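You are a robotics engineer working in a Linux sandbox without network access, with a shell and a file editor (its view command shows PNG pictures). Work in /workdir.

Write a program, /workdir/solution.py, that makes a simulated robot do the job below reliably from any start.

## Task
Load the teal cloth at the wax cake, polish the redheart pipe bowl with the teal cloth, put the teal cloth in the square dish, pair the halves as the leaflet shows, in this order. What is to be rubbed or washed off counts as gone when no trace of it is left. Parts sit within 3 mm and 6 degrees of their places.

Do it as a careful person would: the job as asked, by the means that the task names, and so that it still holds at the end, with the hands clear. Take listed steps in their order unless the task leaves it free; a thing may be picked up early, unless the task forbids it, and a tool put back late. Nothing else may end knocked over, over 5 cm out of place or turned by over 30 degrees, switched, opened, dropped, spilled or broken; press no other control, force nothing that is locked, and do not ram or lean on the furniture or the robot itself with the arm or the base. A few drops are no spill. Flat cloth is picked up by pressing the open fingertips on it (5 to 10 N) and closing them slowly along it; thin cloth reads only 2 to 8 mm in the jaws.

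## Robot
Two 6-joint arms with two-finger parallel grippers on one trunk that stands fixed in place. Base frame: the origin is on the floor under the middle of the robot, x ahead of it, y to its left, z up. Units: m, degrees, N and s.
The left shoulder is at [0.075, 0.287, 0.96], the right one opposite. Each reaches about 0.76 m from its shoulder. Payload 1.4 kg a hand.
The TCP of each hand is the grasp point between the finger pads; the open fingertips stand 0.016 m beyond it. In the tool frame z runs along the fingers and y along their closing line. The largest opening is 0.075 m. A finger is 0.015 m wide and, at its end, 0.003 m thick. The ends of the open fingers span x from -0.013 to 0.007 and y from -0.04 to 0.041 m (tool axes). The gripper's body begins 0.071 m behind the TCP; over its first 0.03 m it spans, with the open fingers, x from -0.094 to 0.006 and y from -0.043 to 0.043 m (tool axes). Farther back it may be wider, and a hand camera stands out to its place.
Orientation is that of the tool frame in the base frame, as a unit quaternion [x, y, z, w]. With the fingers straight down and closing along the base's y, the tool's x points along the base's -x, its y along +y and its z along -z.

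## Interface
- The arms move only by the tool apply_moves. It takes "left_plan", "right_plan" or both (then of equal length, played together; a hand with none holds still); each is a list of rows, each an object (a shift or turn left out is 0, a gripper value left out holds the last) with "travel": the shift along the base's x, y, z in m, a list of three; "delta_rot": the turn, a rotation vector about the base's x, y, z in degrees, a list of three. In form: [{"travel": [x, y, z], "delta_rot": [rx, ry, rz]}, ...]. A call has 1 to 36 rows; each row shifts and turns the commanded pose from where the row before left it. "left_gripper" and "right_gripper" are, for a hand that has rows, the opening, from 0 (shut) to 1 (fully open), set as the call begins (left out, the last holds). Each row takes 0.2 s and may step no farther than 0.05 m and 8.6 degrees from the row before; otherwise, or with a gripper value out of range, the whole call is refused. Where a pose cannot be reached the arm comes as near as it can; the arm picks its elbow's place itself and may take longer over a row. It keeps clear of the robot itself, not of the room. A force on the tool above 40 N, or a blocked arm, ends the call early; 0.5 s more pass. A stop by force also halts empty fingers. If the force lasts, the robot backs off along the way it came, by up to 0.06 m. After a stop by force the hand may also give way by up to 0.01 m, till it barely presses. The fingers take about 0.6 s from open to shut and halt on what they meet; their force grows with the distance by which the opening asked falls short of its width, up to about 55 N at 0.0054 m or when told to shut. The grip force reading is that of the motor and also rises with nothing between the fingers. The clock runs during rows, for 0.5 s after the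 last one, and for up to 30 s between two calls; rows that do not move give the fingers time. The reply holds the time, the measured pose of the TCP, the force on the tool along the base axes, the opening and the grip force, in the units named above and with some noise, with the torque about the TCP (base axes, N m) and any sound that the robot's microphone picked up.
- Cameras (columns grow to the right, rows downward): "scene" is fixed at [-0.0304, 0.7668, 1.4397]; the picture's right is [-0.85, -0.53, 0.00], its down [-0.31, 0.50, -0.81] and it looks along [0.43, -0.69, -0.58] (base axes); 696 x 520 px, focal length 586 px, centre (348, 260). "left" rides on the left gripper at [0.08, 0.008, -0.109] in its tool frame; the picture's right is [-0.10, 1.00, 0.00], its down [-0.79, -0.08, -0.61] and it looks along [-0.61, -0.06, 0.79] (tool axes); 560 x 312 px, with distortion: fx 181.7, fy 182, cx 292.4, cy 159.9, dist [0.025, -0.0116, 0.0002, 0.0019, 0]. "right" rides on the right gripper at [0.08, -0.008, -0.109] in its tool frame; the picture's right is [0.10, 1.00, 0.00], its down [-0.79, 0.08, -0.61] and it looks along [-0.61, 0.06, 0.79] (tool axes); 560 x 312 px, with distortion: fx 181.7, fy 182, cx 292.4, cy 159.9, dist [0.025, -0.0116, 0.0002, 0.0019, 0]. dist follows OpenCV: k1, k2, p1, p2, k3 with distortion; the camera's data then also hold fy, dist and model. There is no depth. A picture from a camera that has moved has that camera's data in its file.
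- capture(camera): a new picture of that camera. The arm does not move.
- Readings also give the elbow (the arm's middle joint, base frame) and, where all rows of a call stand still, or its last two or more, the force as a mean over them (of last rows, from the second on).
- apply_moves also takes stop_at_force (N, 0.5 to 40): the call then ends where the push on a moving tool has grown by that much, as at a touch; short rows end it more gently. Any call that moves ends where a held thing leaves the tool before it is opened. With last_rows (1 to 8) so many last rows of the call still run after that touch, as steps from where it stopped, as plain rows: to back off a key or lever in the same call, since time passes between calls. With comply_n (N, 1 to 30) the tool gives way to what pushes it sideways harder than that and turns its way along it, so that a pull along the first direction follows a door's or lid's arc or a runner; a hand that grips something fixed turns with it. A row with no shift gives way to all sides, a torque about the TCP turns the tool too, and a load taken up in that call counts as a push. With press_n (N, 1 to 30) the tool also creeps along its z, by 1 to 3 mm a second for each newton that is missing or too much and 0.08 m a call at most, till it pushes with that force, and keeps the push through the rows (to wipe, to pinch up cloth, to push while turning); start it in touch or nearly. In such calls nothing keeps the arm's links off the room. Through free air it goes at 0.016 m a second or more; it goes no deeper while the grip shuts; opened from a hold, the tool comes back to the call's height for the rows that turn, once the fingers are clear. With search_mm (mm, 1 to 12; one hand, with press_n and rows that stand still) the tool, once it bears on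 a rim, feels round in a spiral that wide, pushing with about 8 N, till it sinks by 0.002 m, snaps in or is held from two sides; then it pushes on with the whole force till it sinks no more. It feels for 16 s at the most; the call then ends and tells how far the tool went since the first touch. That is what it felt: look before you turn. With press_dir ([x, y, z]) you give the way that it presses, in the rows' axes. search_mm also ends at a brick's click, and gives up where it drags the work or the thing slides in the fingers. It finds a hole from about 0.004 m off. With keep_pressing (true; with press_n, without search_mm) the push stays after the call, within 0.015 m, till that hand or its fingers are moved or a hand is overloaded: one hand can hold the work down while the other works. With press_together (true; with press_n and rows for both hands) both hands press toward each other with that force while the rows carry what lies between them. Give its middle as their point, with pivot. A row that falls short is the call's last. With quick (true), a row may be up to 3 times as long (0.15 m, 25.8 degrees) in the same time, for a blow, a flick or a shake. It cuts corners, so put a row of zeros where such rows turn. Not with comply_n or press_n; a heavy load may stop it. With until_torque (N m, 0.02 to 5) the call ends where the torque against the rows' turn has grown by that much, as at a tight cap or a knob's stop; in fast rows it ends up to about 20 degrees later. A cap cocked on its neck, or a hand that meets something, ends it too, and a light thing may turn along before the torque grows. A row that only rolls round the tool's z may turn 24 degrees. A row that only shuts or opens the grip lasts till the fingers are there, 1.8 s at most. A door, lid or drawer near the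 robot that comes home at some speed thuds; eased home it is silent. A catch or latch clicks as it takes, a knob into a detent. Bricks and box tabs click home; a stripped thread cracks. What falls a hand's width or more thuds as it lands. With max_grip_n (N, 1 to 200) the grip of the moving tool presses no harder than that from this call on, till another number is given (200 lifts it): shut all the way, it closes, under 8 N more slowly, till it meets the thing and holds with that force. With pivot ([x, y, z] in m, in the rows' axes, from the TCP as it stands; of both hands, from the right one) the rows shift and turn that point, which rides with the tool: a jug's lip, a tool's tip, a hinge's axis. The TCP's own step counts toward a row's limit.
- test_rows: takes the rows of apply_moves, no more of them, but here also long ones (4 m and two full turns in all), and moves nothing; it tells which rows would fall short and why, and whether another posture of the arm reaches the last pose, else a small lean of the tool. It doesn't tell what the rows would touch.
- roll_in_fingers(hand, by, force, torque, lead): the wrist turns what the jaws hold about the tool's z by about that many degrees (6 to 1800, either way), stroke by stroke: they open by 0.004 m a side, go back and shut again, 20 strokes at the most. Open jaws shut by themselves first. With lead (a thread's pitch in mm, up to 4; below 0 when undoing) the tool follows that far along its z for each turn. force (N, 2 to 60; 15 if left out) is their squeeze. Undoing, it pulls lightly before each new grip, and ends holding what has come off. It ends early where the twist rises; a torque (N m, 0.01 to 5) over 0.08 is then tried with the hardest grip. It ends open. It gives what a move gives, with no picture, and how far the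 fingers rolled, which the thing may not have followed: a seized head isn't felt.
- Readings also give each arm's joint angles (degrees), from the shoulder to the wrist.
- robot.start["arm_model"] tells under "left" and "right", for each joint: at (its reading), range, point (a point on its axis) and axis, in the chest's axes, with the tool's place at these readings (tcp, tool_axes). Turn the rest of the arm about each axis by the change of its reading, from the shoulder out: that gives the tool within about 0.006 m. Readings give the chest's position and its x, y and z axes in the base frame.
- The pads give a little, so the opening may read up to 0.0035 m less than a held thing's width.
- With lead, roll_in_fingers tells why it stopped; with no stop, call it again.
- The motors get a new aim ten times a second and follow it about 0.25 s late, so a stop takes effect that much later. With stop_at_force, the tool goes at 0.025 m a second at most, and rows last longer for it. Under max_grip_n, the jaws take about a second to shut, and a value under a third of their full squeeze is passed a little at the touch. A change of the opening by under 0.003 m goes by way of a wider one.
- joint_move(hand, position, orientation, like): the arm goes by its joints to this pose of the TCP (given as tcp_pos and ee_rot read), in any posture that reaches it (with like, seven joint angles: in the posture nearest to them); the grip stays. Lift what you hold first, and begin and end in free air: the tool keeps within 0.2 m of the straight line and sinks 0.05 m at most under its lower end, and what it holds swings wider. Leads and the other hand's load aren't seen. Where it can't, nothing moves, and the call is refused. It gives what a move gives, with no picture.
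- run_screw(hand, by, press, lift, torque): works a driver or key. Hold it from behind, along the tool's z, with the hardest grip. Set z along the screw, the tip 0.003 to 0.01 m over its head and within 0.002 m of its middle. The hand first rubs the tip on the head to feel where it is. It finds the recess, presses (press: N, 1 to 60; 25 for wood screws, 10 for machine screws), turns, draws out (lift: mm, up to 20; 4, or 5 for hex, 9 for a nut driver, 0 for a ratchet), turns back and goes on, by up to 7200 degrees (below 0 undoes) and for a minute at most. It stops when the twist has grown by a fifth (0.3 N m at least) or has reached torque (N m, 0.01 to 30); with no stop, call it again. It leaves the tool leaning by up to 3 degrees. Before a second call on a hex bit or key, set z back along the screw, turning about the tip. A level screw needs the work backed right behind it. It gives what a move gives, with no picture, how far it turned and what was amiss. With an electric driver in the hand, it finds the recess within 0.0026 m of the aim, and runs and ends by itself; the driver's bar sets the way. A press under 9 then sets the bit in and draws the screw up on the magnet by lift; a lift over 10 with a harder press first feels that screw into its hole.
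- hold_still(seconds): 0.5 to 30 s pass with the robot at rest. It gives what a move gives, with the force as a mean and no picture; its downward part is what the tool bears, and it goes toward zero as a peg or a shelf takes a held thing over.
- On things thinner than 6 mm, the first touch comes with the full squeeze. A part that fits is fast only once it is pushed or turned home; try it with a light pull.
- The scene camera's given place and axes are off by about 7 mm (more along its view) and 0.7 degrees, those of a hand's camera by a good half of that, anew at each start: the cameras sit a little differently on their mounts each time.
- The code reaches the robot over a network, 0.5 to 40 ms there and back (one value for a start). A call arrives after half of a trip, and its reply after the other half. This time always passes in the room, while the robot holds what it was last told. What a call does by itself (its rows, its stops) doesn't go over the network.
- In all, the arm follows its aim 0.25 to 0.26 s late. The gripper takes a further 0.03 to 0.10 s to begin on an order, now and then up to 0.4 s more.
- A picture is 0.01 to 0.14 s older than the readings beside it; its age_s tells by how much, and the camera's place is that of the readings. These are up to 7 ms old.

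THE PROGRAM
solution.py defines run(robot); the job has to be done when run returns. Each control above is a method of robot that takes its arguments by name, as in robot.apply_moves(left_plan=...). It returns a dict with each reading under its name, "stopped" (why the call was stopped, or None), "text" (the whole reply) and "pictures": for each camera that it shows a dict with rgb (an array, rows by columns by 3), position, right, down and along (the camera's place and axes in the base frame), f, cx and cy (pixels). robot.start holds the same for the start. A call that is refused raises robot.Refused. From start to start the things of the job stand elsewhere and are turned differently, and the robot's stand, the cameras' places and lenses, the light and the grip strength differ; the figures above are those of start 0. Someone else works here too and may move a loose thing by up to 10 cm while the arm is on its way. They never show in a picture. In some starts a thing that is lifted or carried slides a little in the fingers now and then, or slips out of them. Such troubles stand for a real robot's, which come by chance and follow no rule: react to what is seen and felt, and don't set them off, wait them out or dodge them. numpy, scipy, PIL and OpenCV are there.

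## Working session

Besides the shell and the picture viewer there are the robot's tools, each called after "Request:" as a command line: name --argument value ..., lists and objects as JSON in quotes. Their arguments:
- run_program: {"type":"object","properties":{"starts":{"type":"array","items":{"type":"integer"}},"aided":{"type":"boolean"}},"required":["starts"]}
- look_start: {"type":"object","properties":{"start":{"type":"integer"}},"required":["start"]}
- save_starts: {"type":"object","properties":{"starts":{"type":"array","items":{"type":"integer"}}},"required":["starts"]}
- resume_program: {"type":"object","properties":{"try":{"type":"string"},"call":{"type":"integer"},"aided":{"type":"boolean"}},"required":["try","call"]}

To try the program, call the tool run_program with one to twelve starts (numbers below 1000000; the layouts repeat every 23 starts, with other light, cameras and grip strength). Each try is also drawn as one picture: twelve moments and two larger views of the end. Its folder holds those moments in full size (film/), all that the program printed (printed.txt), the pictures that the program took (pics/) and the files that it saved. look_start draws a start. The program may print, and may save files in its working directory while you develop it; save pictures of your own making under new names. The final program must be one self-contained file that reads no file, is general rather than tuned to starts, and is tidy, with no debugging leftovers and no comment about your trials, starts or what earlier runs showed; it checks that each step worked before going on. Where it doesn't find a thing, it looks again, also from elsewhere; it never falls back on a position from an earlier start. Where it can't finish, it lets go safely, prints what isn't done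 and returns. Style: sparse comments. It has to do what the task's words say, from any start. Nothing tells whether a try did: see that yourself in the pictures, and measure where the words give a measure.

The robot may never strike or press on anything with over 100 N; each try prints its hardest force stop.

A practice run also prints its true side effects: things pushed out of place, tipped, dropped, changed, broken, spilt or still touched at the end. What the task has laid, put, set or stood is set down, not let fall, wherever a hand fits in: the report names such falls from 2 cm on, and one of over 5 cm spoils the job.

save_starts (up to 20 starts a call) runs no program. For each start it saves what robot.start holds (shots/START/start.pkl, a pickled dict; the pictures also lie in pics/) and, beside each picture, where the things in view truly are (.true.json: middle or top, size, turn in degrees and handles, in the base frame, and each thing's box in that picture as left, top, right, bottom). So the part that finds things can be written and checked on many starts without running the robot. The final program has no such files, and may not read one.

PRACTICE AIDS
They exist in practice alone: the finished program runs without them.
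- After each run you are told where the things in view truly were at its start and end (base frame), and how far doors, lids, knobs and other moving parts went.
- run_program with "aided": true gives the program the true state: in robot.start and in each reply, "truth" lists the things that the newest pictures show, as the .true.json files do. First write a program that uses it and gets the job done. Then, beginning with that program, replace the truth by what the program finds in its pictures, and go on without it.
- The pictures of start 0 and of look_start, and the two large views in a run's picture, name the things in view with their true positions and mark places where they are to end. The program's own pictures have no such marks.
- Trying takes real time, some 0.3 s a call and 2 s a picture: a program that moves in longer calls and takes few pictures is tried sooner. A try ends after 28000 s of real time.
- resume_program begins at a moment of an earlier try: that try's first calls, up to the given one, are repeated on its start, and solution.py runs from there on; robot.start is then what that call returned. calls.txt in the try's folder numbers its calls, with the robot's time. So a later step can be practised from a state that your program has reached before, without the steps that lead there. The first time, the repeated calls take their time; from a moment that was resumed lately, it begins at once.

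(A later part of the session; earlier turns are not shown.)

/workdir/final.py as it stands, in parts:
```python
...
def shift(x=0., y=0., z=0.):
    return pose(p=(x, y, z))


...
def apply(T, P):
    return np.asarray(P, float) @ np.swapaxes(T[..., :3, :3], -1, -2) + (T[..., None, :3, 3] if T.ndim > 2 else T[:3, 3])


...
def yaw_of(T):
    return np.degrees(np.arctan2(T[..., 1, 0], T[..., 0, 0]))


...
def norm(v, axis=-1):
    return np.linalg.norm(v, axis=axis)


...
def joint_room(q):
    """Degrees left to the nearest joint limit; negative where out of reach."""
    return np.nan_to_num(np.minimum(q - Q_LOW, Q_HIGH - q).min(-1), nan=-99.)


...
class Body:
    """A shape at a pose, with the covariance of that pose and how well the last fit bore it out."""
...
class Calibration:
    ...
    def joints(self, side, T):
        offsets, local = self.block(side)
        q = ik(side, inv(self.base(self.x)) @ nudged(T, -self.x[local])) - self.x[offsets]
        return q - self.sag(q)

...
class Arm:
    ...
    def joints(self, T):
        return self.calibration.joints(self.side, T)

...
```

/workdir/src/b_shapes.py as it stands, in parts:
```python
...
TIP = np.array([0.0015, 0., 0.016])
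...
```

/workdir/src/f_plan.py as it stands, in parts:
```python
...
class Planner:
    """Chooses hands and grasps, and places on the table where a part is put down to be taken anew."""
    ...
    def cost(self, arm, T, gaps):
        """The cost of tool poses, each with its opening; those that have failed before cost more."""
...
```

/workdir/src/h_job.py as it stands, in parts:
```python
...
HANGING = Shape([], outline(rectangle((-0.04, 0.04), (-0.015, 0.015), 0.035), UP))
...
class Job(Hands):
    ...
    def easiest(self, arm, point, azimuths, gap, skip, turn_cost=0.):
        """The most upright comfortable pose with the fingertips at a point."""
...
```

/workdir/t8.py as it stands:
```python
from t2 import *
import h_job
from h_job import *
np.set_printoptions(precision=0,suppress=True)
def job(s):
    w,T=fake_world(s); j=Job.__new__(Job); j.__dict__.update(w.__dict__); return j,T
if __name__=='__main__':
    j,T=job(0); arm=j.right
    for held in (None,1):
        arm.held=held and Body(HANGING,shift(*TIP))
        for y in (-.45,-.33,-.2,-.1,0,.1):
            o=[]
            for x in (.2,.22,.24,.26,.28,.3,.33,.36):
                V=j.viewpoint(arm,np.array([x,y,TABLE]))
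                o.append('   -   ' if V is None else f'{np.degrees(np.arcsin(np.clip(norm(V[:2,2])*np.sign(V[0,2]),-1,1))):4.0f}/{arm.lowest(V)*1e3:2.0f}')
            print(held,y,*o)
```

```bash
cd /workdir; cat src/f_plan.py; cat t2.py
```

```text
from e_world import *

PAD = np.array([(0.007, 0, -0.05), (0.007, 0, 0.016), (-0.008, 0, 0.016), (-0.013, 0, 0.01), (-0.03, 0, -0.012)])
PICK_GAP, RACK_GAP, DIP = 0.052, 0.038, 6
LEAFLET = (shift(0.07) @ pose(ry(18)) @ shift(0.02, 0, 0.14), np.array([0.02, 0.2, 0.14]))


Grasp = namedtuple('Grasp', 'T gap width cost')
Leg = namedtuple('Leg', 'arm grasp place last cost')


def grasp(kind, azimuth, tilt, back=0., up=0., aside=0., gap=PICK_GAP, on_studs=False):
    """The tool's pose on a part: low on its sides and as near its middle as the studs allow, or on its ends or studs."""
    R = aim(azimuth, tilt)
    edge = np.vstack([np.linspace(a, b, 25) for a, b in zip(PAD, PAD[1:])]) @ R.T
    z = (0.0035 if kind == 'stem' else 0.009) + up - edge[:, 2].min()
    cost = 250 * back + 250 * up + 0.05 * max(-tilt, 0) + 150 * (PICK_GAP - gap)
    if azimuth % 180:
        return Grasp(pose(R, (0, -(R @ (0, 0, 0.009))[1] - back * R[1, 2], z)), gap + LENGTH - WIDTH - 0.004, LENGTH, cost + 2)
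    if on_studs:
        return Grasp(pose(R, STUD[kind] - R @ (0.002, 0, 0.011) + (0, aside, 0.001)), gap + 0.008, WIDTH + 0.008, cost + 8)
    places = np.arange(-0.05, 0.02, 0.0005)
    free = norm(edge + np.outer(places, (1, 0, 0))[:, None] + (0, 0, z) - STUD[kind]).min(1) > STUD_RADIUS + 0.004
    x = min(places[free.argmin() - 1] - 0.001, -(R @ TIP)[0])
    return Grasp(pose(R, (x - back, aside, z)), gap, WIDTH, cost)


def plain_grasps(kind):
    return [grasp(kind, a, t) for a in (0, 180) for t in (-12, -4, 4, 12, 20, 27, 33, 38, 42, 45, 48, 50, 52)]


def awkward_grasps(kind):
    """For parts that lie far out or close beside something."""
    ways = [dict(back=b, up=u) for b in (0, 0.006, 0.012) for u in (0, 0.004, 0.009) if kind == 'bowl' or b < 0.01 and u < 0.005]
    ways += [dict(on_studs=True)]
    openings = [{}, dict(gap=0.04)] + [dict(gap=0.038, aside=y) for y in (-0.0035, 0.0035)]
    return [grasp(kind, a, t, **way, **opening) for a in ((0, 180, 90, -90) if kind == 'bowl' else (0, 180))
            for t in (4, 20, 27, 33, 38, 42, 45, 48, 51, 54, 56, 58) for way in ways for opening in openings]


def turning_grasps(kind):
    """Grasps from all round, on the sides or the ends, each with as much of the pads on the wood as its depth allows."""
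    shape, block, grasps = SHAPES[kind], np.eye(3) if kind == 'bowl' else ry(-SLOPE), []
    finger = Solid(np.vstack([PAD + (0, y, 0) for y in (-1, 1)]))
    pad = np.array([(x, y, z) for x in (-0.007, -0.003, 0.001, 0.005) for y in (-1, 1) for z in (0.014, 0.01, 0.006, 0.002)])
    asides = np.arange(-0.016, 0.0161, 0.001)
    for across, width in ((0, WIDTH), (180, WIDTH), (90, LENGTH), (-90, LENGTH)):
        for R in block @ rz(across) @ ry(np.arange(0, 360, 8)):
            for depth in (-0.012, -0.006, 0., 0.006):
                T = pose(R, shape.middle + (np.outer(asides, (1, 0, 0)) + (0, 0, depth - TIP[2])) @ R.T)
                share = ramp(shape.solids[0].distance(apply(T, pad * (1, width / 2 - 0.003, 1))), 0.0005, -0.0025).reshape(-1, 4, 2, 4).mean((1, 3)).min(1)
                on_stud = (width == WIDTH) & (finger.distance(apply(inv(T), [STUD[kind]]))[:, 0] < STUD_RADIUS + 0.003)
                cost = 12 * (1 - share) ** 2 + 120 * np.hypot(asides, depth) + 99 * on_stud
                if cost.min() < 8:
                    grasps.append(Grasp(T[cost.argmin()], max(PICK_GAP, width + 0.022), width, cost.min()))
    return grasps


def tips_at(R, point):
    return pose(R, point) @ shift(*-TIP)


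def nips(kind):
    """The fingertips on the two nearest corners, not quite square to them: enough to draw a part over the table."""
    points, grasps = SHAPES[kind].solids[0].points, []
    tops = points[points[:, 2] > 0.004]
    for side, skew in product((0, 180, 90, -90), (0, -10, 10, -20, 20, -30, 30)):
        corners = tops[np.argsort(tops @ rz(side)[:, 0])[:2]] @ rz(side + skew)
        for tilt, overlap, below in product((30, 40, 46, 50, 53, 55, 57, 59, 61), (0.007, 0.011, 0.016), (0.003, 0.007)):
            point = (corners[:, 0].max() + overlap, corners[:, 1].mean(), max(corners[:, 2].min() - below, 0.0075))
            cost = 0.004 * skew ** 2 + 350 * (0.016 - overlap) + 300 * (0.007 - below)
            grasps.append(Grasp(tips_at(aim(side + skew, tilt), rz(side + skew) @ point), OPEN if side % 180 else 0.06, None, cost))
    return grasps


GRASPS = {kind: (plain_grasps(kind), awkward_grasps(kind), turning_grasps(kind)) for kind in STUD}
NIPS = {kind: nips(kind) for kind in STUD}


def box_distance(P, T, half):
    return norm(np.maximum(np.abs(apply(inv(T), P)) - half, 0))


class Planner:
    """Chooses hands and grasps, and places on the table where a part is put down to be taken anew."""

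    def __init__(self, world, skip=()):
        self.world = world
        bodies = [world.rack] + [b for n, b in world.things.items() if n not in skip]
        self.boxes = [(b.T @ T, half) for b in bodies for T, half in b.shape.boxes] + [world.platform()]
        self.foreign = cKDTree(np.vstack([world.CELLS[world.covered > world.bare, :2], [(9, 9)]]))

    def crowding(self, T, balls):
        """A cost that grows as the hand nears things; those only guessed at are never ruled out."""
        P, radius = apply(T, balls[..., :3]), balls[..., 3]
        height = P[..., 2] - radius - TABLE
        sure = np.where(radius > 0.01, 2.5 * height, np.where(height > 0.001, 1., height))
        guessed = box_distance(P, self.world.rack.T @ LEAFLET[0], LEAFLET[1]) - radius
        low = (height < 0.065) | (P[..., 0] < 0.27)
        sure[low] = np.minimum(sure[low], np.min([box_distance(P[low], *b) for b in self.boxes], 0) - radius[low])
        low = height < 0.04
        beside = self.foreign.query(P[low][:, :2], distance_upper_bound=0.06)[0] - radius[low]
        guessed[low] = np.minimum(guessed[low], np.maximum(beside, height[low] - 0.028))
        sure, guessed = sure.min(-1), guessed.min(-1)
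        return np.where(sure > -0.0015, 7 * ramp(sure, 0.014, 0) ** 2 + 12 * ramp(sure, 0.004, -0.0015)
                        + 16 * ramp(guessed, 0.01, -0.012) ** 2, np.inf)

    def cost(self, arm, T, gaps):
        """The cost of tool poses, each with its opening; those that have failed before cost more."""
        q = arm.joints(T)
        room = joint_room(q)
        cost, fine = np.full(room.shape, np.inf), (room > 0) & (T[..., 2, 2] < -0.3)
        if fine.any():
            gaps, index = np.unique(np.broadcast_to(gaps, room.shape)[fine], return_inverse=True)
            balls = np.array([hand_balls(gap, arm.side) for gap in gaps])[index]
            cost[fine] = 5 * ramp(room[fine], 22, 0) ** 2 + 2.5 * ramp(q[fine][:, 2], BENT + 14, BENT - 10) + self.crowding(T[fine], balls)
        for failed in arm.mishaps:
            cost += 6 * ramp(norm((T - failed)[..., :3, 3]), 0.015, 0.005) * ramp(norm((T - failed)[..., :3, :3], (-2, -1)), 0.22, 0.05)
        return cost

    def costs(self, grasps, places, gap=None):
        """For each place of a part, the cost of each hand with each grasp."""
        places, tools, gaps = np.reshape(places, (-1, 1, 4, 4)), np.array([g.T for g in grasps]), gap or [g.gap for g in grasps]
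        return np.block([[self.cost(arm, places[k:k + 50] @ tools, gaps) + (np.inf if arm.held else 0) for arm in self.world.arms]
                         for k in range(0, len(places), 50)])

    def pick_costs(self, grasps, start):
        return self.costs(grasps, start).reshape(2, -1) + [g.cost for g in grasps]

    def free_room(self, P):
        """How far points on the table lie from anything but bare table."""
        world = self.world
        unknown = cKDTree(world.CELLS[world.covered >= world.bare, :2])
        return np.min([box_distance(P, *b) for b in self.boxes] + [unknown.query(P[:, :2])[0] + 0.015], 0)

    def spots(self, count=14):
        P = self.world.CELLS
        P = P[(P[:, 0] > 0.265) & (P[:, 0] < 0.54) & (P[:, 1] > -0.36) & (P[:, 1] < 0.42)]
        room = self.free_room(P)
        worth, chosen = np.where(room > 0.04, np.minimum(room, 0.075) - 0.06 * np.abs(P[:, 1]), -1), []
        while len(chosen) < count and worth.max() > 0:
            chosen.append(worth.argmax())
            worth[norm(P - P[chosen[-1]]) < 0.055] = -1
        return P[chosen], 3 * ramp(room[chosen], 0.07, 0.04)

    def staging(self, rests=(np.eye(4),), count=14, step=15):
        """Poses for a part on the free spots, turned all ways, with the cost of each."""
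        P, cost = self.spots(count)
        places = on_table(P[:, :1], P[:, 1:2], np.arange(0, 360, step))[:, :, None] @ np.array(rests)
        return places.reshape(-1, 4, 4), np.repeat(cost, places[0].size // 16)

    def cheapest(self, grasps, start, goals, table, staging):
        """The first leg of the cheapest way to any goal; the table prices each goal for each hand and grasp."""
        leg = 10 + np.tile([g.cost for g in grasps], 2)
        first = 10 + self.pick_costs(grasps, start).ravel()
        places, ahead = goals, table.min(0)
        if (first + ahead).min() > 20 + ahead.min():
            stages, extra = staging()
            middle, places = self.costs(grasps, stages), np.concatenate([goals, stages])
            for _ in range(3):
                table = np.vstack([table[:len(goals)], middle + (extra + (middle + leg + ahead).min(1))[:, None]])
                ahead = table.min(0)
        k = (first + ahead).argmin()
        best = table[:, k].argmin()
        return Leg(self.world.arms[k // len(grasps)], grasps[k % len(grasps)], places[best], best < len(goals), (first + ahead)[k])

    def route(self, kind, start, goals, goal_costs):
        if not upright(start):
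            return self.route_upright(kind, start)
        grasps, awkward, _ = GRASPS[kind]
        cost = self.pick_costs(awkward, start).min(0)
        grasps = grasps + [awkward[k] for k in np.argsort(cost)[:14] if np.isfinite(cost[k])]
        return self.cheapest(grasps, start, goals, goal_costs(grasps), self.staging)

    def route_upright(self, kind, start):
        """Each leg turns a fallen part by a quarter at most. The last may leave it on an edge, from which it tips upright."""
        tips = np.array([(0, 0, 0)] + [s * a * np.eye(3)[k] for s in (1, -1) for a in (12, 24) for k in (0, 1)])
        lows = (SHAPES[kind].corners @ turn(tips)[:, 2].T).min(0)
        goals, extra = self.staging(pose(turn(tips), -np.outer(lows, UP)), 5, 30)
        grasps = GRASPS[kind][2]
        table = self.costs(grasps, goals) + (extra + np.resize(0.2 * norm(tips), len(goals)))[:, None]
        leg = self.cheapest(grasps, start, goals, table, lambda: self.staging(RESTS[kind][1:], 5, 30))
        return leg._replace(last=False, cost=leg.cost / 2)

    def route_home(self, kind, start, home):
        """A stem may come down slightly nose-up where the arm is too short otherwise."""
        def prices(grasps):
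            if kind == 'stem':
                costs = [self.costs(grasps, home @ pose(ry(-a), (0, 0, 0.0004 * a)), RACK_GAP) + 0.8 * a for a in (0, 3, 6, 9)]
            else:
                costs = [np.maximum(*[self.costs(grasps, home @ T, RACK_GAP) for T in (np.eye(4), pose(ry(DIP), (-0.004, 0, 0.006)))])]
            return np.where(np.tile([g.width == WIDTH for g in grasps], 2), np.min(costs, 0), np.inf)
        return self.route(kind, start, home[None], prices)

    def ways_in(self, kind, part):
        """Free shifts of a part over the table, each with the cost of grasping it afterwards."""
        ways = np.vstack([ring(length, 16) for length in (0.03, 0.055, 0.08)])
        swept = np.vstack(part.pieces()) + np.linspace(0, 1, 9)[:, None, None, None] * ways[:, None]
        room = np.min([box_distance(swept, *b) for b in self.boxes], 0).min(-1)
        ways = ways[(room[1:] > np.minimum(room[0], 0.007)).all(0)]
        if not len(ways):
            raise Trouble('a part is hemmed in')
        reach = np.min([norm((part.middle + ways)[:, :2] - (0.06, 0.3 * side)) for side in (1, -1)], 0)
        later = self.costs(GRASPS[kind][0 if upright(part.T) else 2], pose(p=ways) @ part.T).min(1)
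        return ways, np.minimum(later, 20) + 100 * np.maximum(reach, 0.62) + 30 * norm(ways)

    def pull(self, kind, part):
        """A hand, a nip and the shift to make with it, or None."""
        ways, worth = self.ways_in(kind, part)
        cost, options = self.pick_costs(NIPS[kind], part.T), []
        for k, j in zip(*np.unravel_index(np.argsort(cost, None)[:12], cost.shape)):
            arm, nip = self.world.arms[k], NIPS[kind][j]
            total = cost[k, j] + worth + np.max([self.cost(arm, pose(p=s * ways) @ part.T @ nip.T, nip.gap) for s in (0.3, 0.6, 1)], 0)
            options.append((total.min(), arm, nip, ways[total.argmin()]))
        best = min(options, key=lambda option: option[0])
        return best[1:] if upright(part.T) and best[0] < worth.min() + 60 else None

    def drag(self, kind, part):
        """A hand, its pose with the shut tips on top of a part, and the shift to make with it."""
        solid, (ways, worth) = part.shape.solids[0], self.ways_in(kind, part)
        worth += 150 * (part.pieces()[0][:, 2].max() - TABLE - 0.02) * np.abs(ways @ part.T[:3, 1]) / norm(ways)
        along = np.array([0.004, 0.012] if kind == 'bowl' else [-0.0155, -0.012, -0.006, 0.002, 0.01])
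        points = apply(part.T, part.shape.middle + np.outer(along, (1, 0, 0)))
        planes = solid.planes @ inv(part.T)
        planes = planes[planes[:, 2] > 0.2]
        points[:, 2] = (-(points[:, :2] @ planes[:, :2].T + planes[:, 3]) / planes[:, 2]).min(1)
        veer, tilt, roll = np.meshgrid((-20, -12, -5, 0, 5, 12, 20), (10, 25, 38, 46, 52, 56, 62), np.arange(-105, 106, 15))
        # Leaning far over, the fingers touch with their smooth backs instead of their pads.
        awkward, options = np.tile((0.03 * np.abs(roll) + 0.05 * tilt + 20 * (tilt > 57)).ravel(), len(along)), []
        for arm in (arm for arm in self.world.arms if not arm.held):
            azimuth = np.degrees(np.arctan2(part.middle[1] - 0.3 * arm.side, part.middle[0] - 0.06))
            R = (aim(azimuth + veer, tilt) @ rz(roll)).reshape(-1, 3, 3)
            T = tips_at(R, points[:, None] + 0.003 * UP).reshape(-1, 4, 4)
            balls = hand_balls(0, arm.side)[8:]
            own = (solid.distance(apply(inv(part.T) @ T, balls[:, :3])) - balls[:, 3]).min(1)
            cost = self.cost(arm, T, 0) + 20 * ramp(own, 0.002, -0.002) + awkward
            cost += 100 * norm(apply(T, [TIP])[:, 0, :2] - part.middle[:2])
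            for k in np.argsort(cost)[:8]:
                total = cost[k] + worth + np.maximum(*[self.cost(arm, pose(p=s * ways) @ T[k], 0) for s in (0.5, 1)])
                options.append((total.min(), arm, inv(part.T) @ T[k], ways[total.argmin()]))
        best = min(options, key=lambda option: option[0])
        if not np.isfinite(best[0]):
            raise Trouble('a part is out of reach')
        return best[1:]
from surv import *
from f_plan import *
import time
def fake_world(s):
    T,st=TR.load(s); f=type('F',(),{'start':st})(); w=World(f); c=np.array(T['teal cloth']['centre'])
    w.rack=Body(SHAPES['rack'],on_table(c[0]+.13,c[1]+.108),material='wood')
    for n in PARTS+['wax','dish']: w.things[n]=Body(SHAPES[n.split()[-1]],tpose(T[tname(n)]))
    P=w.CELLS; w.bare[:]=(P[:,0]>.19)&(P[:,1]>w.rack.T[1,3]-.46)
    if 'bush board' in T: pass
    return w,T
if __name__=='__main__':
  for s in map(int,sys.argv[1:]):
    w,T=fake_world(s); o=[]; t=time.time()
    for n in PARTS:
        wood,kind=n.split(); home=w.rack.T@POCKETS[wood]@(SEAT if kind=='stem' else np.eye(4)); txt=n[:3]+kind[0].upper()
        for leg in range(5):
            p=Planner(w,[n,wood+' bowl'] if kind=='stem' else [n]); r=p.route_home(kind,w.things[n].T,home)
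            if not np.isfinite(r.cost): txt+=' NONE'; break
            arm,g,to,last,total=r; G=g.T
            if leg==0: txt+=f'[{total:.0f}]'
            txt+=f" {arm.name[0]}{'E' if g.width>.04 else '+' if G[0,0]<0 else '-'}{np.degrees(np.arcsin(G[2,0]*-1)):.0f}{'S' if .03<g.width<.04 else ''}{'n' if g.gap<.05 else ''}"; w.things[n].T=to
            if last: break
        w.things[n].T=home; o+=[txt] if 'NONE' in txt or float(txt.split('[')[1].split(']')[0])>23 or 'E' in txt or 'n' in txt else []
    print(s,f'{time.time()-t:.0f}s',' | '.join(o))
```

```bash
cd /workdir; cat src/d_arms.py; cat src/a_kin.py
```

```text
from c_view import *

# Degrees by which a joint's command leads its link on the way down and up, and half the play between motor and link.
LAG = np.array([[-0.68, -1.2, -1.35, -1.4, -1.05, -1.1], [0.63, 1., 1.1, 1.15, 1.05, 1.1]])
PLAY = np.array([0.21, 0.06, 0.05, 0.04, 0.12, 0.12])
STIFFNESS = np.radians([80., 80., 80., 10., 10., 10.])
OPEN, CRUISE = 0.075, 0.072
# With the elbow straighter than this, the arm steers badly and its force reading soars.
BENT = 44


class Trouble(Exception):
    """A step did not go as planned."""


class Calibration:
    """Kalman filter for where the hands truly are, in a frame that is pinned to the rack.

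    Its state: the robot's x, y and heading, then for each arm six joint offsets and a twist that holds only locally.
    """
    LOCAL = spread(1.3, 0.35)

    def __init__(self):
        arm = block_diag(np.diag([1., 1.2, 1.5, 2.5, 2.5, 3.]) ** 2, self.LOCAL)
        self.x, self.P = np.zeros(27), block_diag(np.diag([0.012, 0.012, 0.7]) ** 2, arm, arm)
        self.last = {1: np.zeros(6), -1: np.zeros(6)}

    @staticmethod
    def block(side):
        return (slice(3, 9), slice(9, 15)) if side > 0 else (slice(15, 21), slice(21, 27))

    @staticmethod
    def base(x):
        return pose(rz(x[..., 2]), x[..., :3] * (1, 1, 0))

    @staticmethod
    def sag(q):
        return np.sin(np.radians(q)) * (0, 0.5, 0, 0, 0, 0)

    def tool(self, side, q, x=None):
        x = self.x if x is None else x
        offsets, local = self.block(side)
        return nudged(self.base(x) @ fk(side, q + self.sag(q) + x[..., offsets]), x[..., local])

    def joints(self, side, T):
        offsets, local = self.block(side)
        q = ik(side, inv(self.base(self.x)) @ nudged(T, -self.x[local])) - self.x[offsets]
        return q - self.sag(q)

    def advance(self, side, q):
        local = self.block(side)[1]
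        keep = np.ones(27)
        keep[local] = kept = 0.85 * np.exp(-norm(q - self.last[side]) / 40)
        self.x, self.P = self.x * keep, self.P * np.outer(keep, keep)
        self.P[local, local] += (1 - kept ** 2) * self.LOCAL
        self.last[side] = q

    def shake(self, side):
        """After a touch the links may lie anywhere in their play."""
        local = self.block(side)[1]
        self.P[local, local] += self.LOCAL

    def expect(self, side, q, mount):
        """The camera's pose, its covariance and how it depends on the state."""
        T = self.tool(side, q) @ mount
        J = between(T, self.tool(side, q, self.x + 1e-4 * np.eye(27)) @ mount).T * 1e4
        return T, J @ self.P @ J.T + spread(0.02, 0.005), J

    def learn(self, side, q, mount, T, cov):
        _, S, J = self.expect(side, q, mount)
        K = self.P @ J.T @ inv(S)
        for _ in range(3):
            self.x = self.x + K @ between(self.tool(side, q) @ mount, T)
        self.P = self.P - K @ (S - cov) @ K.T


class Arm:
    """Rows shift the commanded pose, so that is tracked here, along with the friction and play of the joints."""

    def __init__(self, robot, name, calibration, arms):
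        self.robot, self.name, self.side, self.calibration, self.arms = robot, name, SIDE[name], calibration, arms
        self.q = None
        self.read(robot.start)
        self.command, self.learnt = fk(self.side, self.q), np.zeros((2, 6))
        self.mount = inv(self.command) @ View(robot.start['pictures'][name]).T
        self.held, self.steadying, self.astray, self.mishaps = None, False, False, []

    def read(self, reply):
        self.gap = reply[self.name + '_finger_gap']
        self.force = np.array(reply[self.name + '_contact_force'])
        j, s = reply[self.name + '_joint angles'], self.side
        q = np.array([-s * j[0], j[1], j[3], j[4], s * (j[5] - 90), s * j[6]])
        # The pose is read more finely than the joints are.
        T = pose(Rotation.from_quat(reply[self.name + '_ee_rot']).as_matrix(), reply[self.name + '_tcp_pos'])
        weight = np.array([5e3, 5e3, 5e3, 14, 14, 14])
        J = np.vstack([between(fk(s, q), fk(s, q + 0.01 * np.eye(6))).T * 100 * weight[:, None], np.eye(6) * 25])
        motor = q + np.linalg.lstsq(J, np.r_[between(fk(s, q), T) * weight, np.zeros(6)], rcond=None)[0]
        self.q = motor if self.q is None else np.clip(self.q, motor - PLAY, motor + PLAY)

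    @property
    def T(self):
        return self.calibration.tool(self.side, self.q)

    def joints(self, T):
        return self.calibration.joints(self.side, T)

    def lag(self, q):
        """The shoulder's friction grows with its load."""
        return LAG + self.learnt + np.outer((-1.3, 1.2), np.eye(6)[1]) * np.sin(np.radians(q[1]))

    def last_turn(self, commands):
        """Where each link last turns round on its way through these commands."""
        link, turned, way = self.q, self.q, np.zeros(6)
        for command in commands:
            step = np.clip(link, *(command - self.lag(link)[::-1])) - link
            turned = np.where(step * way < 0, link, turned)
            link, way = link + step, np.where(step != 0, step, way)
        return turned

    def call(self, control, **arguments):
        try:
            reply = getattr(self.robot, control)(**arguments)
        except self.robot.Refused as refusal:
            raise Trouble(f'a move of the {self.name} arm was refused: {refusal}')
        for arm in self.arms:
            arm.read(reply)
            if reply['stopped']:
                arm.command, arm.astray = fk(arm.side, arm.q), True
        if reply['stopped']:
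            raise Trouble(f'the {self.name} arm was stopped: {reply["stopped"]}')
        return reply

    def send(self, joints=(), rest=0, opening=None, **options):
        """Commands these joint angles, one a row."""
        joints = np.clip(np.reshape(joints, (-1, 6)), Q_LOW - 4, Q_HIGH + 4)
        poses, rows = [self.command] + list(fk(self.side, joints)), []
        for A, B in zip(poses, poses[1:]):
            step = between(A, B)
            n = int(max(1, np.ceil(norm(step[:3]) / 0.049), np.ceil(norm(step[3:]) / 8.5)))
            rows += [{'travel': (step[:3] / n).tolist(), 'delta_rot': (step[3:] / n).tolist()}] * n
        rows += [{}] * rest
        if opening is not None:
            options[self.name + '_gripper'] = float(np.clip(opening / OPEN, 0, 1))
        turned = self.last_turn(joints)
        for i in range(0, len(rows), 36):
            self.q = turned
            reply = self.call('apply_moves', **{self.name + '_plan': rows[i:i + 36]}, **options)
            if 'out of reach' in reply['text'] or 'short' in reply['text']:
                self.command, self.astray = fk(self.side, self.q), True
                self.resync()
                raise Trouble(f'the {self.name} arm fell short of its path')
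        self.command = poses[-1]

    def jump(self, q):
        """A move by joints, which sets the commanded pose outright."""
        T = fk(self.side, q)
        self.call('joint_move', hand=self.name, position=T[:3, 3].tolist(), orientation=Rotation.from_matrix(T[:3, :3]).as_quat().tolist())
        self.command, self.astray = T, False

    def resync(self):
        """Makes the command known again. Moves by joints are refused close to the robot, so the hand may have to back away."""
        for step in ((0.012, 0, 0.004), (0.012, 0.01, 0.006), (0, 0.012, 0.012)):
            try:
                return self.jump(self.q)
            except Trouble:
                self.call('apply_moves', **{self.name + '_plan': [{'travel': np.multiply(step, (1, self.side, 1)).tolist()}] * 3})
                self.command = fk(self.side, self.q)

    def follow(self, path, touching=False, **options):
        """Leads each joint by its friction, so that the links follow the path. For a touch, idle joints are eased."""
        path = np.reshape(path, (-1, 6))
        if not np.isfinite(path).all():
            raise Trouble(f'the {self.name} arm cannot reach that far')
        q, turned, command = self.q, self.q, self.eased() if touching else ik(self.side, self.command)
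        way, commands = np.zeros(6, int), []
        for goal in path:
            moves = np.abs(goal - q) > 0.05
            turned = np.where(moves & (np.sign(goal - q) != way), q, turned)
            way = np.where(moves, np.sign(goal - q), way).astype(int)
            lag = self.lag(goal)[(way > 0) * 1, range(6)]
            if not commands and len(path) > 1:
                commands.append(np.where(moves, q + lag - 0.25 * way, command))
            command, q = np.where(moves, goal + lag, command), np.where(moves, goal, q)
            commands.append(command)
        self.send(commands, **options)
        if touching:
            self.calibration.shake(self.side)
        elif self.q[2] > BENT and np.abs(np.clip(self.q, *(command - self.lag(self.q)[::-1])) - self.q).max() > 1.8:
            self.astray = True
        for j in np.flatnonzero((np.abs(q - turned) > 0.8) & (not touching)):
            self.learnt[int(way[j] > 0), j] += 0.2 * np.clip(q[j] - self.q[j], -1, 1)
        self.learnt = np.clip(self.learnt, -0.9, 0.9)

    def line(self, goal, step, start=None):
        """Joint angles along a straight line, easing off at the end."""
        start = self.T if start is None else start
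        way = between(start, goal)
        n = int(max(1, np.ceil(norm(way[:3]) / step), np.ceil(norm(way[3:]) / 7)))
        s = np.arange(1, n + 1) / n
        if norm(way[:3]) > 0.006 * n:
            s = np.r_[s[:-1], 1 - 0.4 / n, 1 - 0.12 / n, 1]
        return self.joints(blend(start, goal, s))

    def go(self, goal, step=0.03, **options):
        self.follow(self.line(self.within_reach(goal), step), rest=1, **options)

    def lowest(self, T):
        """Height over the table of the lowest point of the hand and its load."""
        balls = hand_balls(self.gap, self.side)
        low = (apply(T, balls[:, :3])[..., 2] - balls[:, 3]).min(-1)
        if self.held:
            low = np.minimum(low, apply(T @ self.held.T, self.held.shape.points)[..., 2].min(-1))
        return low - TABLE

    def within_reach(self, T, aloft=False):
        """The pose, or the nearest one that leans the hand farther out. With a load or aloft, the elbow is kept bent."""
        point = self.held.T[:3, 3] if self.held else TIP
        outward = rz(np.degrees(np.arctan2(T[1, 3] - 0.3 * self.side, T[0, 3] - 0.06)))[:, 1]
        axis = T[:3, 1] * np.sign(T[:3, 1] @ outward) if abs(T[:3, 1] @ outward) > 0.5 else outward
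        leans = np.arange(0, 20, 0.25)
        leaned = nudged(T @ shift(*point), np.outer(leans, np.r_[0, 0, 0, -axis])) @ shift(*-point)
        q = self.joints(leaned)
        worth = np.minimum(q[:, 2], BENT if aloft or self.held else 0) - 4.5 * np.maximum(leans - 5, 0)
        return leaned[np.where(joint_room(q) >= 0, worth, -np.inf).argmax()]

    def rise(self, height, step=0.02):
        if self.lowest(self.T) < height - 0.008:
            self.go(self.within_reach(shift(z=height - self.lowest(self.T)) @ self.T, True), step)

    def travel(self, goal, height=CRUISE, **options):
        """Up, across by the joints with the hand kept above the things, and down to the goal."""
        self.rise(height)
        if self.astray:
            trace('RESYNC', self.name)  # dev
            self.resync()
        goal = self.within_reach(goal, True)
        above = self.within_reach(shift(z=max(0, height - self.lowest(goal))) @ goal, True)
        way = self.joints(above) - self.q
        if not np.isfinite(way).all():
            raise Trouble(f'the {self.name} arm cannot reach that far')
        n = int(np.ceil(np.abs(way * (1.3, 1, 0.8, 0.7, 0.7, 0.6)).max() / (4.5 if self.held else 7)))
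        s = np.r_[0.4 / n, np.arange(1, n) / n, 1 - 0.45 / n, 1 - 0.12 / n, 1]
        path = self.q + s[:, None] * way
        T = self.calibration.tool(self.side, path)
        lift = np.clip(height - self.lowest(T), 0, 0.4 * np.minimum(s, 1 - s))
        raised = self.joints(pose(p=np.outer(lift, UP)) @ T)
        swung = path + np.outer(np.degrees(lift / 0.5), (0, -1, 0, 1, 0, 0))
        path = np.where(((joint_room(raised) > -2) & (raised[:, 2] > BENT - 1))[:, None], raised, swung)
        if above[2, 3] > goal[2, 3] + 0.002:
            path = np.vstack([path, self.line(goal, 0.012, above)])
        self.follow(path, **options)

    def eased(self):
        """The command that takes the push off the joints without moving them."""
        return self.q + self.lag(self.q).mean(0)

    def relax(self, **options):
        self.send(self.eased(), **options)

    def grip(self, opening, force=200):
        self.send(rest=6 if opening == 0 else 3, opening=opening, max_grip_n=force)

    def lean(self, q, force, point):
        """The joint angles to aim at so that a point of the tool pushes with a force."""
        P = apply(fk(self.side, q + 0.01 * np.eye(7, 6, -1)), [point])[:, 0]
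        return q + (P[1:] - P[0]) @ force / np.radians(0.01) / STIFFNESS

    def miss(self, goal, point, q=None):
        here = self.calibration.tool(self.side, self.q if q is None else q)
        return between(here @ shift(*point), goal @ shift(*point))

    def correction(self, goal, point, within, free):
        """Joint angles that bring a point of the tool nearest to where the goal has it."""
        q = self.q.copy()
        for _ in range(2):
            miss = self.miss(goal, point, q)
            J = ((miss - self.miss(goal, point, q + 0.01 * np.eye(6))) * 100 / within).T[:, free]
            q[free] += np.linalg.solve(J.T @ J + 0.03 * np.eye(len(free)), J.T @ (miss / within))
        return q

    def settle(self, goal, point, mm, deg, tries=4):
        """Small steps onto the goal, which tells how many it took. Joints that move in big jerks are the last resort."""
        goal, within = self.within_reach(goal), np.sqrt(np.diag(spread(mm, deg)))
        for step in range(tries):
            if np.abs(self.miss(goal, point) / within).max() < 1:
                return step
            for free in ([4, 5], [1, 4, 5], [0, 4, 5], [0, 1, 4, 5], [0, 1, 3, 4, 5], [0, 1, 2, 3, 4, 5]):
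                q = self.correction(goal, point, within, free)
                if np.abs(self.miss(goal, point, q) / within).max() < 0.8:
                    break
            self.follow(q, rest=1)
        return tries
from collections import namedtuple
from itertools import product

import numpy as np
import cv2
from scipy import ndimage
from scipy.linalg import block_diag
from scipy.spatial import ConvexHull, cKDTree
from scipy.spatial.transform import Rotation

from hooks import trace, snap, true  # dev

TABLE = 0.74
SIDE = {'left': 1, 'right': -1}
FLIP = np.diag([-1., 1., -1.])
UPPER, FORE, FORE_BEND = 0.264, np.hypot(0.245, 0.06), np.degrees(np.arctan2(0.06, 0.245))
WRIST_LINK, WRIST_TO_TCP = 0.074, np.array([0.044, 0., 0.1663])
# Joints: azimuth, shoulder, elbow, wrist pitch, wrist yaw, roll; signed alike for both arms.
Q_LOW = np.array([-140., -80., 24., -84., -80., -113.])
Q_HIGH = np.array([140., 112., 168., 84., 80., 113.])


def axis_turn(k, deg):
    a = np.radians(np.asarray(deg, float))
    i, j = (k + 1) % 3, (k + 2) % 3
    R = np.zeros(a.shape + (3, 3))
    R[..., k, k] = 1
    R[..., i, i] = R[..., j, j] = np.cos(a)
    R[..., j, i], R[..., i, j] = np.sin(a), -np.sin(a)
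    return R


def rx(deg):
    return axis_turn(0, deg)


def ry(deg):
    return axis_turn(1, deg)


def rz(deg):
    return axis_turn(2, deg)


def pose(R=np.eye(3), p=(0, 0, 0)):
    R, p = np.asarray(R, float), np.asarray(p, float)
    T = np.zeros(np.broadcast_shapes(R.shape[:-2], p.shape[:-1]) + (4, 4))
    T[..., :3, :3], T[..., :3, 3], T[..., 3, 3] = R, p, 1
    return T


def shift(x=0., y=0., z=0.):
    return pose(p=(x, y, z))


def inv(T):
    return np.linalg.inv(T)


def apply(T, P):
    return np.asarray(P, float) @ np.swapaxes(T[..., :3, :3], -1, -2) + (T[..., None, :3, 3] if T.ndim > 2 else T[:3, 3])


def rotvec(R):
    return Rotation.from_matrix(R[..., :3, :3]).as_rotvec(degrees=True)


def turn(v):
    return Rotation.from_rotvec(v, degrees=True).as_matrix()


def yaw_of(T):
    return np.degrees(np.arctan2(T[..., 1, 0], T[..., 0, 0]))


def wrap(deg):
    return (deg + 180) % 360 - 180


def norm(v, axis=-1):
    return np.linalg.norm(v, axis=axis)


def aim(azimuth, tilt):
    """Fingers down, leaning forward by tilt toward the azimuth, closing level."""
    return rz(azimuth) @ ry(-np.asarray(tilt, float)) @ FLIP


def blend(A, B, s):
    s = np.asarray(s, float)[..., None]
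    return pose(turn(s * rotvec(B[:3, :3] @ A[:3, :3].T)) @ A[:3, :3], A[:3, 3] + s * (B[:3, 3] - A[:3, 3]))


def between(A, B):
    """Shift and turn (degrees) that take pose A to pose B, in base axes."""
    turned = B[..., :3, :3] @ np.swapaxes(A[..., :3, :3], -1, -2)
    return np.concatenate([B[..., :3, 3] - A[..., :3, 3], rotvec(turned)], -1)


def nudged(T, d):
    return pose(turn(d[..., 3:]) @ T[..., :3, :3], T[..., :3, 3] + d[..., :3])


def spread(mm, deg):
    return np.diag(np.r_[np.broadcast_to(mm, 3) / 1000, np.broadcast_to(deg, 3)] ** 2)


def on_table(x, y, yaw=0.):
    return pose(rz(yaw), np.stack(np.broadcast_arrays(x, y, TABLE), -1))


def ramp(x, zero, one):
    return np.clip((x - zero) / (one - zero), 0, 1)


def chain(side, q):
    """Tool pose and the points shoulder, elbow, wrist pitch, wrist centre."""
    q = np.asarray(q, float)
    A = rz(q[..., 0])
    shoulder = np.array([0.06, 0.3 * side, 0.96]) + 0.02 * A[..., 0]
    elbow = shoulder + UPPER * (A @ ry(q[..., 1]))[..., 2]
    wrist = elbow + FORE * (A @ ry(q[..., 1] + q[..., 2] - FORE_BEND))[..., 2]
    B = A @ ry(q[..., 1] + q[..., 2] + q[..., 3] - 180)
    centre = wrist - WRIST_LINK * B[..., 2]
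    R = B @ rx(q[..., 4]) @ rz(q[..., 5]) @ FLIP
    return pose(R, centre + R @ WRIST_TO_TCP), (shoulder, elbow, wrist, centre)


def fk(side, q):
    return chain(side, q)[0]


def ik(side, T):
    """Joint angles for tool poses; NaN where the arm is too short."""
    R = T[..., :3, :3]
    c = T[..., :3, 3] - R @ WRIST_TO_TCP - np.array([0.06, 0.3 * side, 0.96])
    azimuth = np.degrees(np.arctan2(c[..., 1], c[..., 0]))
    M = rz(-azimuth) @ R @ FLIP
    pitch = np.arctan2(M[..., 0, 2], M[..., 2, 2])
    yaw = -np.degrees(np.arcsin(np.clip(M[..., 1, 2], -1, 1)))
    roll = np.degrees(np.arctan2(M[..., 1, 0], M[..., 1, 1]))
    out = np.hypot(c[..., 0], c[..., 1]) - 0.02 + WRIST_LINK * np.sin(pitch)
    up = c[..., 2] + WRIST_LINK * np.cos(pitch)
    with np.errstate(invalid='ignore'):
        bend = np.arccos((out ** 2 + up ** 2 - UPPER ** 2 - FORE ** 2) / (2 * UPPER * FORE))
    lean = np.degrees(np.arctan2(out, up) - np.arctan2(FORE * np.sin(bend), UPPER + FORE * np.cos(bend)))
    elbow = np.degrees(bend) + FORE_BEND
    return np.stack([azimuth, lean, elbow, np.degrees(pitch) + 180 - lean - elbow, yaw, roll], -1)


def joint_room(q):
    """Degrees left to the nearest joint limit; negative where out of reach."""
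    return np.nan_to_num(np.minimum(q - Q_LOW, Q_HIGH - q).min(-1), nan=-99.)
```

```bash
cd /workdir; cat > t9.py <<'EOF'
from t8 import *
def tilt(T): return np.degrees(np.arctan2(norm(T[:2,2])*np.sign(T[0,2]),-T[2,2]))
rng=np.random.default_rng(0)
for s in range(23):
    j,T=job(s); arm=j.right; arm.held=Body(HANGING,shift(*TIP)); o=[]
    dish=j.things['dish']; T0=dish.T.copy()
    for d in ((0,0),(-.012,0),(-.02,0)):
        dish.T=shift(*d)@T0
        try:
            P=j.easiest(arm, apply(dish.T, (0, 0, 0.016)), yaw_of(dish.T) + np.array([90, -90, 0, 180]), 0.03, ['dish'], np.array([0, 0, 4, 4]))
            c=Planner(j,['dish']).cost(arm,np.array([P,shift(z=.04)@P,shift(z=.09)@P]),0.03)
            o.append(f'az {np.degrees(np.arctan2(-P[1,0],-P[0,0])):4.0f} tilt {np.degrees(np.arccos(-P[2,2])):3.0f} {c} room {joint_room(arm.joints(P)):.0f}')
        except Trouble as e: o.append('NONE')
    print(s,(T0[:2,3]*1e3).round(),f'{yaw_of(T0):.0f}',' | '.join(o))
EOF
python t9.py; sed -n 1,80p src/b_shapes.py
```

```text
0 [ 270. -134.] -99 az   -9 tilt  14 [0. 0. 0.] room 42 | az   -9 tilt  17 [0. 0. 0.] room 41 | az   -9 tilt  20 [0. 0. 0.] room 39
1 [ 303. -307.] -101 az  -11 tilt   1 [0. 0. 0.] room 37 | az  -11 tilt   5 [0. 0. 0.] room 40 | az  -11 tilt   8 [0. 0. 0.] room 42
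2 [ 324. -382.] -88 az    2 tilt   1 [0. 0. 0.] room 45 | az    2 tilt   1 [0. 0. 0.] room 42 | az    2 tilt   1 [0. 0. 0.] room 40
3 [ 242. -234.] -108 az  -18 tilt  23 [1. 0. 0.] room 40 | az  -18 tilt  29 [0. 0. 0.] room 36 | az  -18 tilt  32 [0. 0. 0.] room 35
4 [ 255. -246.] -116 az  -26 tilt  20 [0. 0. 0.] room 43 | az   64 tilt   2 [0. 0. 0.] room 24 | az  -26 tilt  26 [0. 0. 0.] room 40
5 [ 257. -294.] -76 az   14 tilt  17 [0. 0. 0.] room 43 | az   14 tilt  23 [0. 0. 0.] room 38 | az   14 tilt  26 [0. 0. 0.] room 36
6 [ 316. -407.] -88 az    2 tilt   1 [0. 0. 0.] room 45 | az    2 tilt   1 [0. 0. 0.] room 42 | az    2 tilt   2 [0. 0. 0.] room 43
7 [ 234. -270.] 100 az   10 tilt  26 [0. 0. 0.] room 35 | az   10 tilt  32 [0. 0. 1.] room 31 | az   10 tilt  32 [1. 1. 1.] room 32
8 [ 270. -346.] -128 az  -38 tilt   8 [0. 0. 0.] room 38 | az  -38 tilt  17 [0. 0. 0.] room 43 | az  -38 tilt  20 [0. 0. 0.] room 41
9 [ 251. -319.] 98 az    8 tilt  20 [0. 0. 0.] room 40 | az    8 tilt  23 [1. 1. 0.] room 39 | az    8 tilt  29 [0. 0. 0.] room 34
10 [ 282. -328.] -99 az   -9 tilt   8 [0. 0. 0.] room 42 | az   -9 tilt  14 [0. 0. 0.] room 44 | az   -9 tilt  17 [0. 0. 0.] room 41
11 [ 278. -335.] -92 az   -2 tilt   8 [0. 0. 0.] room 41 | az   -2 tilt  14 [0. 0. 0.] room 44 | az   -2 tilt  17 [0. 0. 0.] room 42
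12 [ 300. -188.] 104 az   14 tilt   1 [0. 0. 0.] room 43 | az   14 tilt   2 [0. 0. 0.] room 43 | az   14 tilt   8 [0. 0. 0.] room 47
13 [ 244. -274.] -99 az   -9 tilt  23 [0. 0. 0.] room 38 | az   -9 tilt  29 [0. 0. 0.] room 34 | az   -9 tilt  32 [0. 0. 1.] room 32
14 [ 255. -343.] -89 az    1 tilt  20 [0. 0. 0.] room 39 | az    1 tilt  23 [0. 0. 0.] room 38 | az    1 tilt  26 [0. 0. 0.] room 36
15 [ 309. -258.] -108 az  -18 tilt   1 [0. 0. 0.] room 38 | az  -18 tilt   2 [0. 0. 0.] room 38 | az  -18 tilt   5 [0. 0. 0.] room 39
16 [ 253. -329.] -114 az  -24 tilt  20 [0. 0. 0.] room 40 | az  -24 tilt  26 [0. 0. 0.] room 35 | az  -24 tilt  29 [0. 0. 0.] room 33
17 [ 283. -323.] 93 az    3 tilt   8 [0. 0. 0.] room 42 | az    3 tilt  11 [0. 0. 0.] room 42 | az    3 tilt  14 [0. 0. 0.] room 43
18 [ 310. -319.] -107 az  -17 tilt   1 [0. 0. 0.] room 39 | az  -17 tilt   1 [0. 0. 0.] room 36 | az  -17 tilt   5 [0. 0. 0.] room 40
19 [ 236. -232.] -99 az   -9 tilt  26 [0. 0. 0.] room 36 | az   -9 tilt  32 [0. 0. 1.] room 32 | az   -9 tilt  32 [2. 1. 0.] room 34
20 [ 345. -360.] -93 az   -3 tilt   1 [0. 0. 0.] room 50 | az   -3 tilt   1 [0. 0. 0.] room 47 | az   -3 tilt   1 [0. 0. 0.] room 44
21 [ 312. -307.] -92 az   -2 tilt   1 [0. 0. 0.] room 39 | az   -2 tilt   1 [0. 0. 0.] room 36 | az   -2 tilt   2 [0. 0. 0.] room 38
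22 [ 316. -332.] -83 az    7 tilt   1 [0. 0. 0.] room 41 | az    7 tilt   1 [0. 0. 0.] room 38 | az    7 tilt   2 [0. 0. 0.] room 39
from a_kin import *


class Solid:
    """A convex body with its face planes and its edges."""

    def __init__(self, points):
        points = np.asarray(points, float)
        hull = ConvexHull(points)
        self.points = points[hull.vertices]
        self.planes = hull.equations[np.unique(hull.equations.round(5) + 0., axis=0, return_index=True)[1]]
        on = np.abs(self.points @ self.planes[:, :3].T + self.planes[:, 3]) < 1e-6
        self.edges = []
        for i in range(len(on)):
            for j in range(i):
                faces = np.flatnonzero(on[i] & on[j])
                if len(faces) == 2:
                    self.edges.append([self.points[i], self.points[j], *self.planes[faces, :3]])

    def distance(self, P):
        return (P @ self.planes[:, :3].T + self.planes[:, 3]).max(-1)

    def hides(self, eye, P, grow=0.):
        """Whether the body lies between the eye and the points."""
        a = self.planes[:, :3] @ eye + self.planes[:, 3] - grow
        b = P @ self.planes[:, :3].T + self.planes[:, 3] - grow
        with np.errstate(divide='ignore', invalid='ignore'):
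            t = a / (a - b)
        enter = np.where(a > 0, np.where(b > 0, 2, t), 0).max(-1)
        leave = np.where((a <= 0) & (b > 0), t, 1).min(-1)
        return enter < leave


def box(x, y, z):
    return Solid([(a, b, c) for a in x for b in y for c in z])


def outline(points, normal):
    return [[a, b, normal, normal] for a, b in zip(points, np.roll(points, -1, 0))]


def rectangle(x, y, z):
    return np.array([(x[0], y[0], z), (x[1], y[0], z), (x[1], y[1], z), (x[0], y[1], z)])


class Shape:
    """Solids, further edges to look for, and lumps that only hide things or get in the way."""

    def __init__(self, solids, marks=(), lumps=()):
        self.solids, self.lumps = list(solids), list(lumps)
        self.edges = np.array([e for s in solids for e in s.edges] + list(marks), float)
        self.is_mark = np.arange(len(self.edges)) >= len(self.edges) - len(marks)
        self.points = np.vstack([s.points for s in solids] or self.edges[:, 0])
        self.middle, self.corners = self.points.mean(0), np.vstack([self.points] + [s.points for s in lumps])
        groups = [s.points for s in solids] if len(solids) > 1 else [self.corners]
        self.boxes = [(shift(*(P.max(0) + P.min(0)) / 2), np.ptp(P, axis=0) / 2) for P in groups]
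        mix = np.random.default_rng(0).dirichlet(np.full(len(self.points), 0.3), 40)
        self.probes = self.middle + 0.85 * (np.vstack([self.points, mix @ self.points]) - self.middle)


UP = np.array([0., 0., 1.])
LENGTH, WIDTH, SLOPE = 0.0447, 0.0258, 15.3
SEAT = pose(ry(SLOPE), (0, 0, 0.0286))
STUD = {'bowl': np.array([0.0074, 0., 0.0112]), 'stem': np.array([0.0087, 0., 0.0093])}
STUD_RADIUS = 0.0044


def ring(radius, count):
    return radius * rz(np.arange(count) * 360 / count)[..., 0]


def half_block(kind):
    """Bowl and stem are a block cut on a slope. Each rests on its z = 0, with its studs toward +x."""
    level = 0. if kind == 'bowl' else 0.0434
    corners = [(x * LENGTH / 2, y * WIDTH / 2, z) for x in (-1, 1) for y in (-1, 1)
               for z in (level, SEAT[2, 3] - x * LENGTH / 2 * np.tan(np.radians(SLOPE)))]
    disc = STUD[kind] + ring(STUD_RADIUS, 8)[:, [0, 2, 1]]
    studs = [Solid(np.vstack([disc + (0, y * 0.0131, 0), disc + (0, y * 0.0172, 0)])) for y in (-1, 1)]
    if kind == 'stem':
        return Shape([Solid(apply(inv(SEAT), corners))], (), studs)
```

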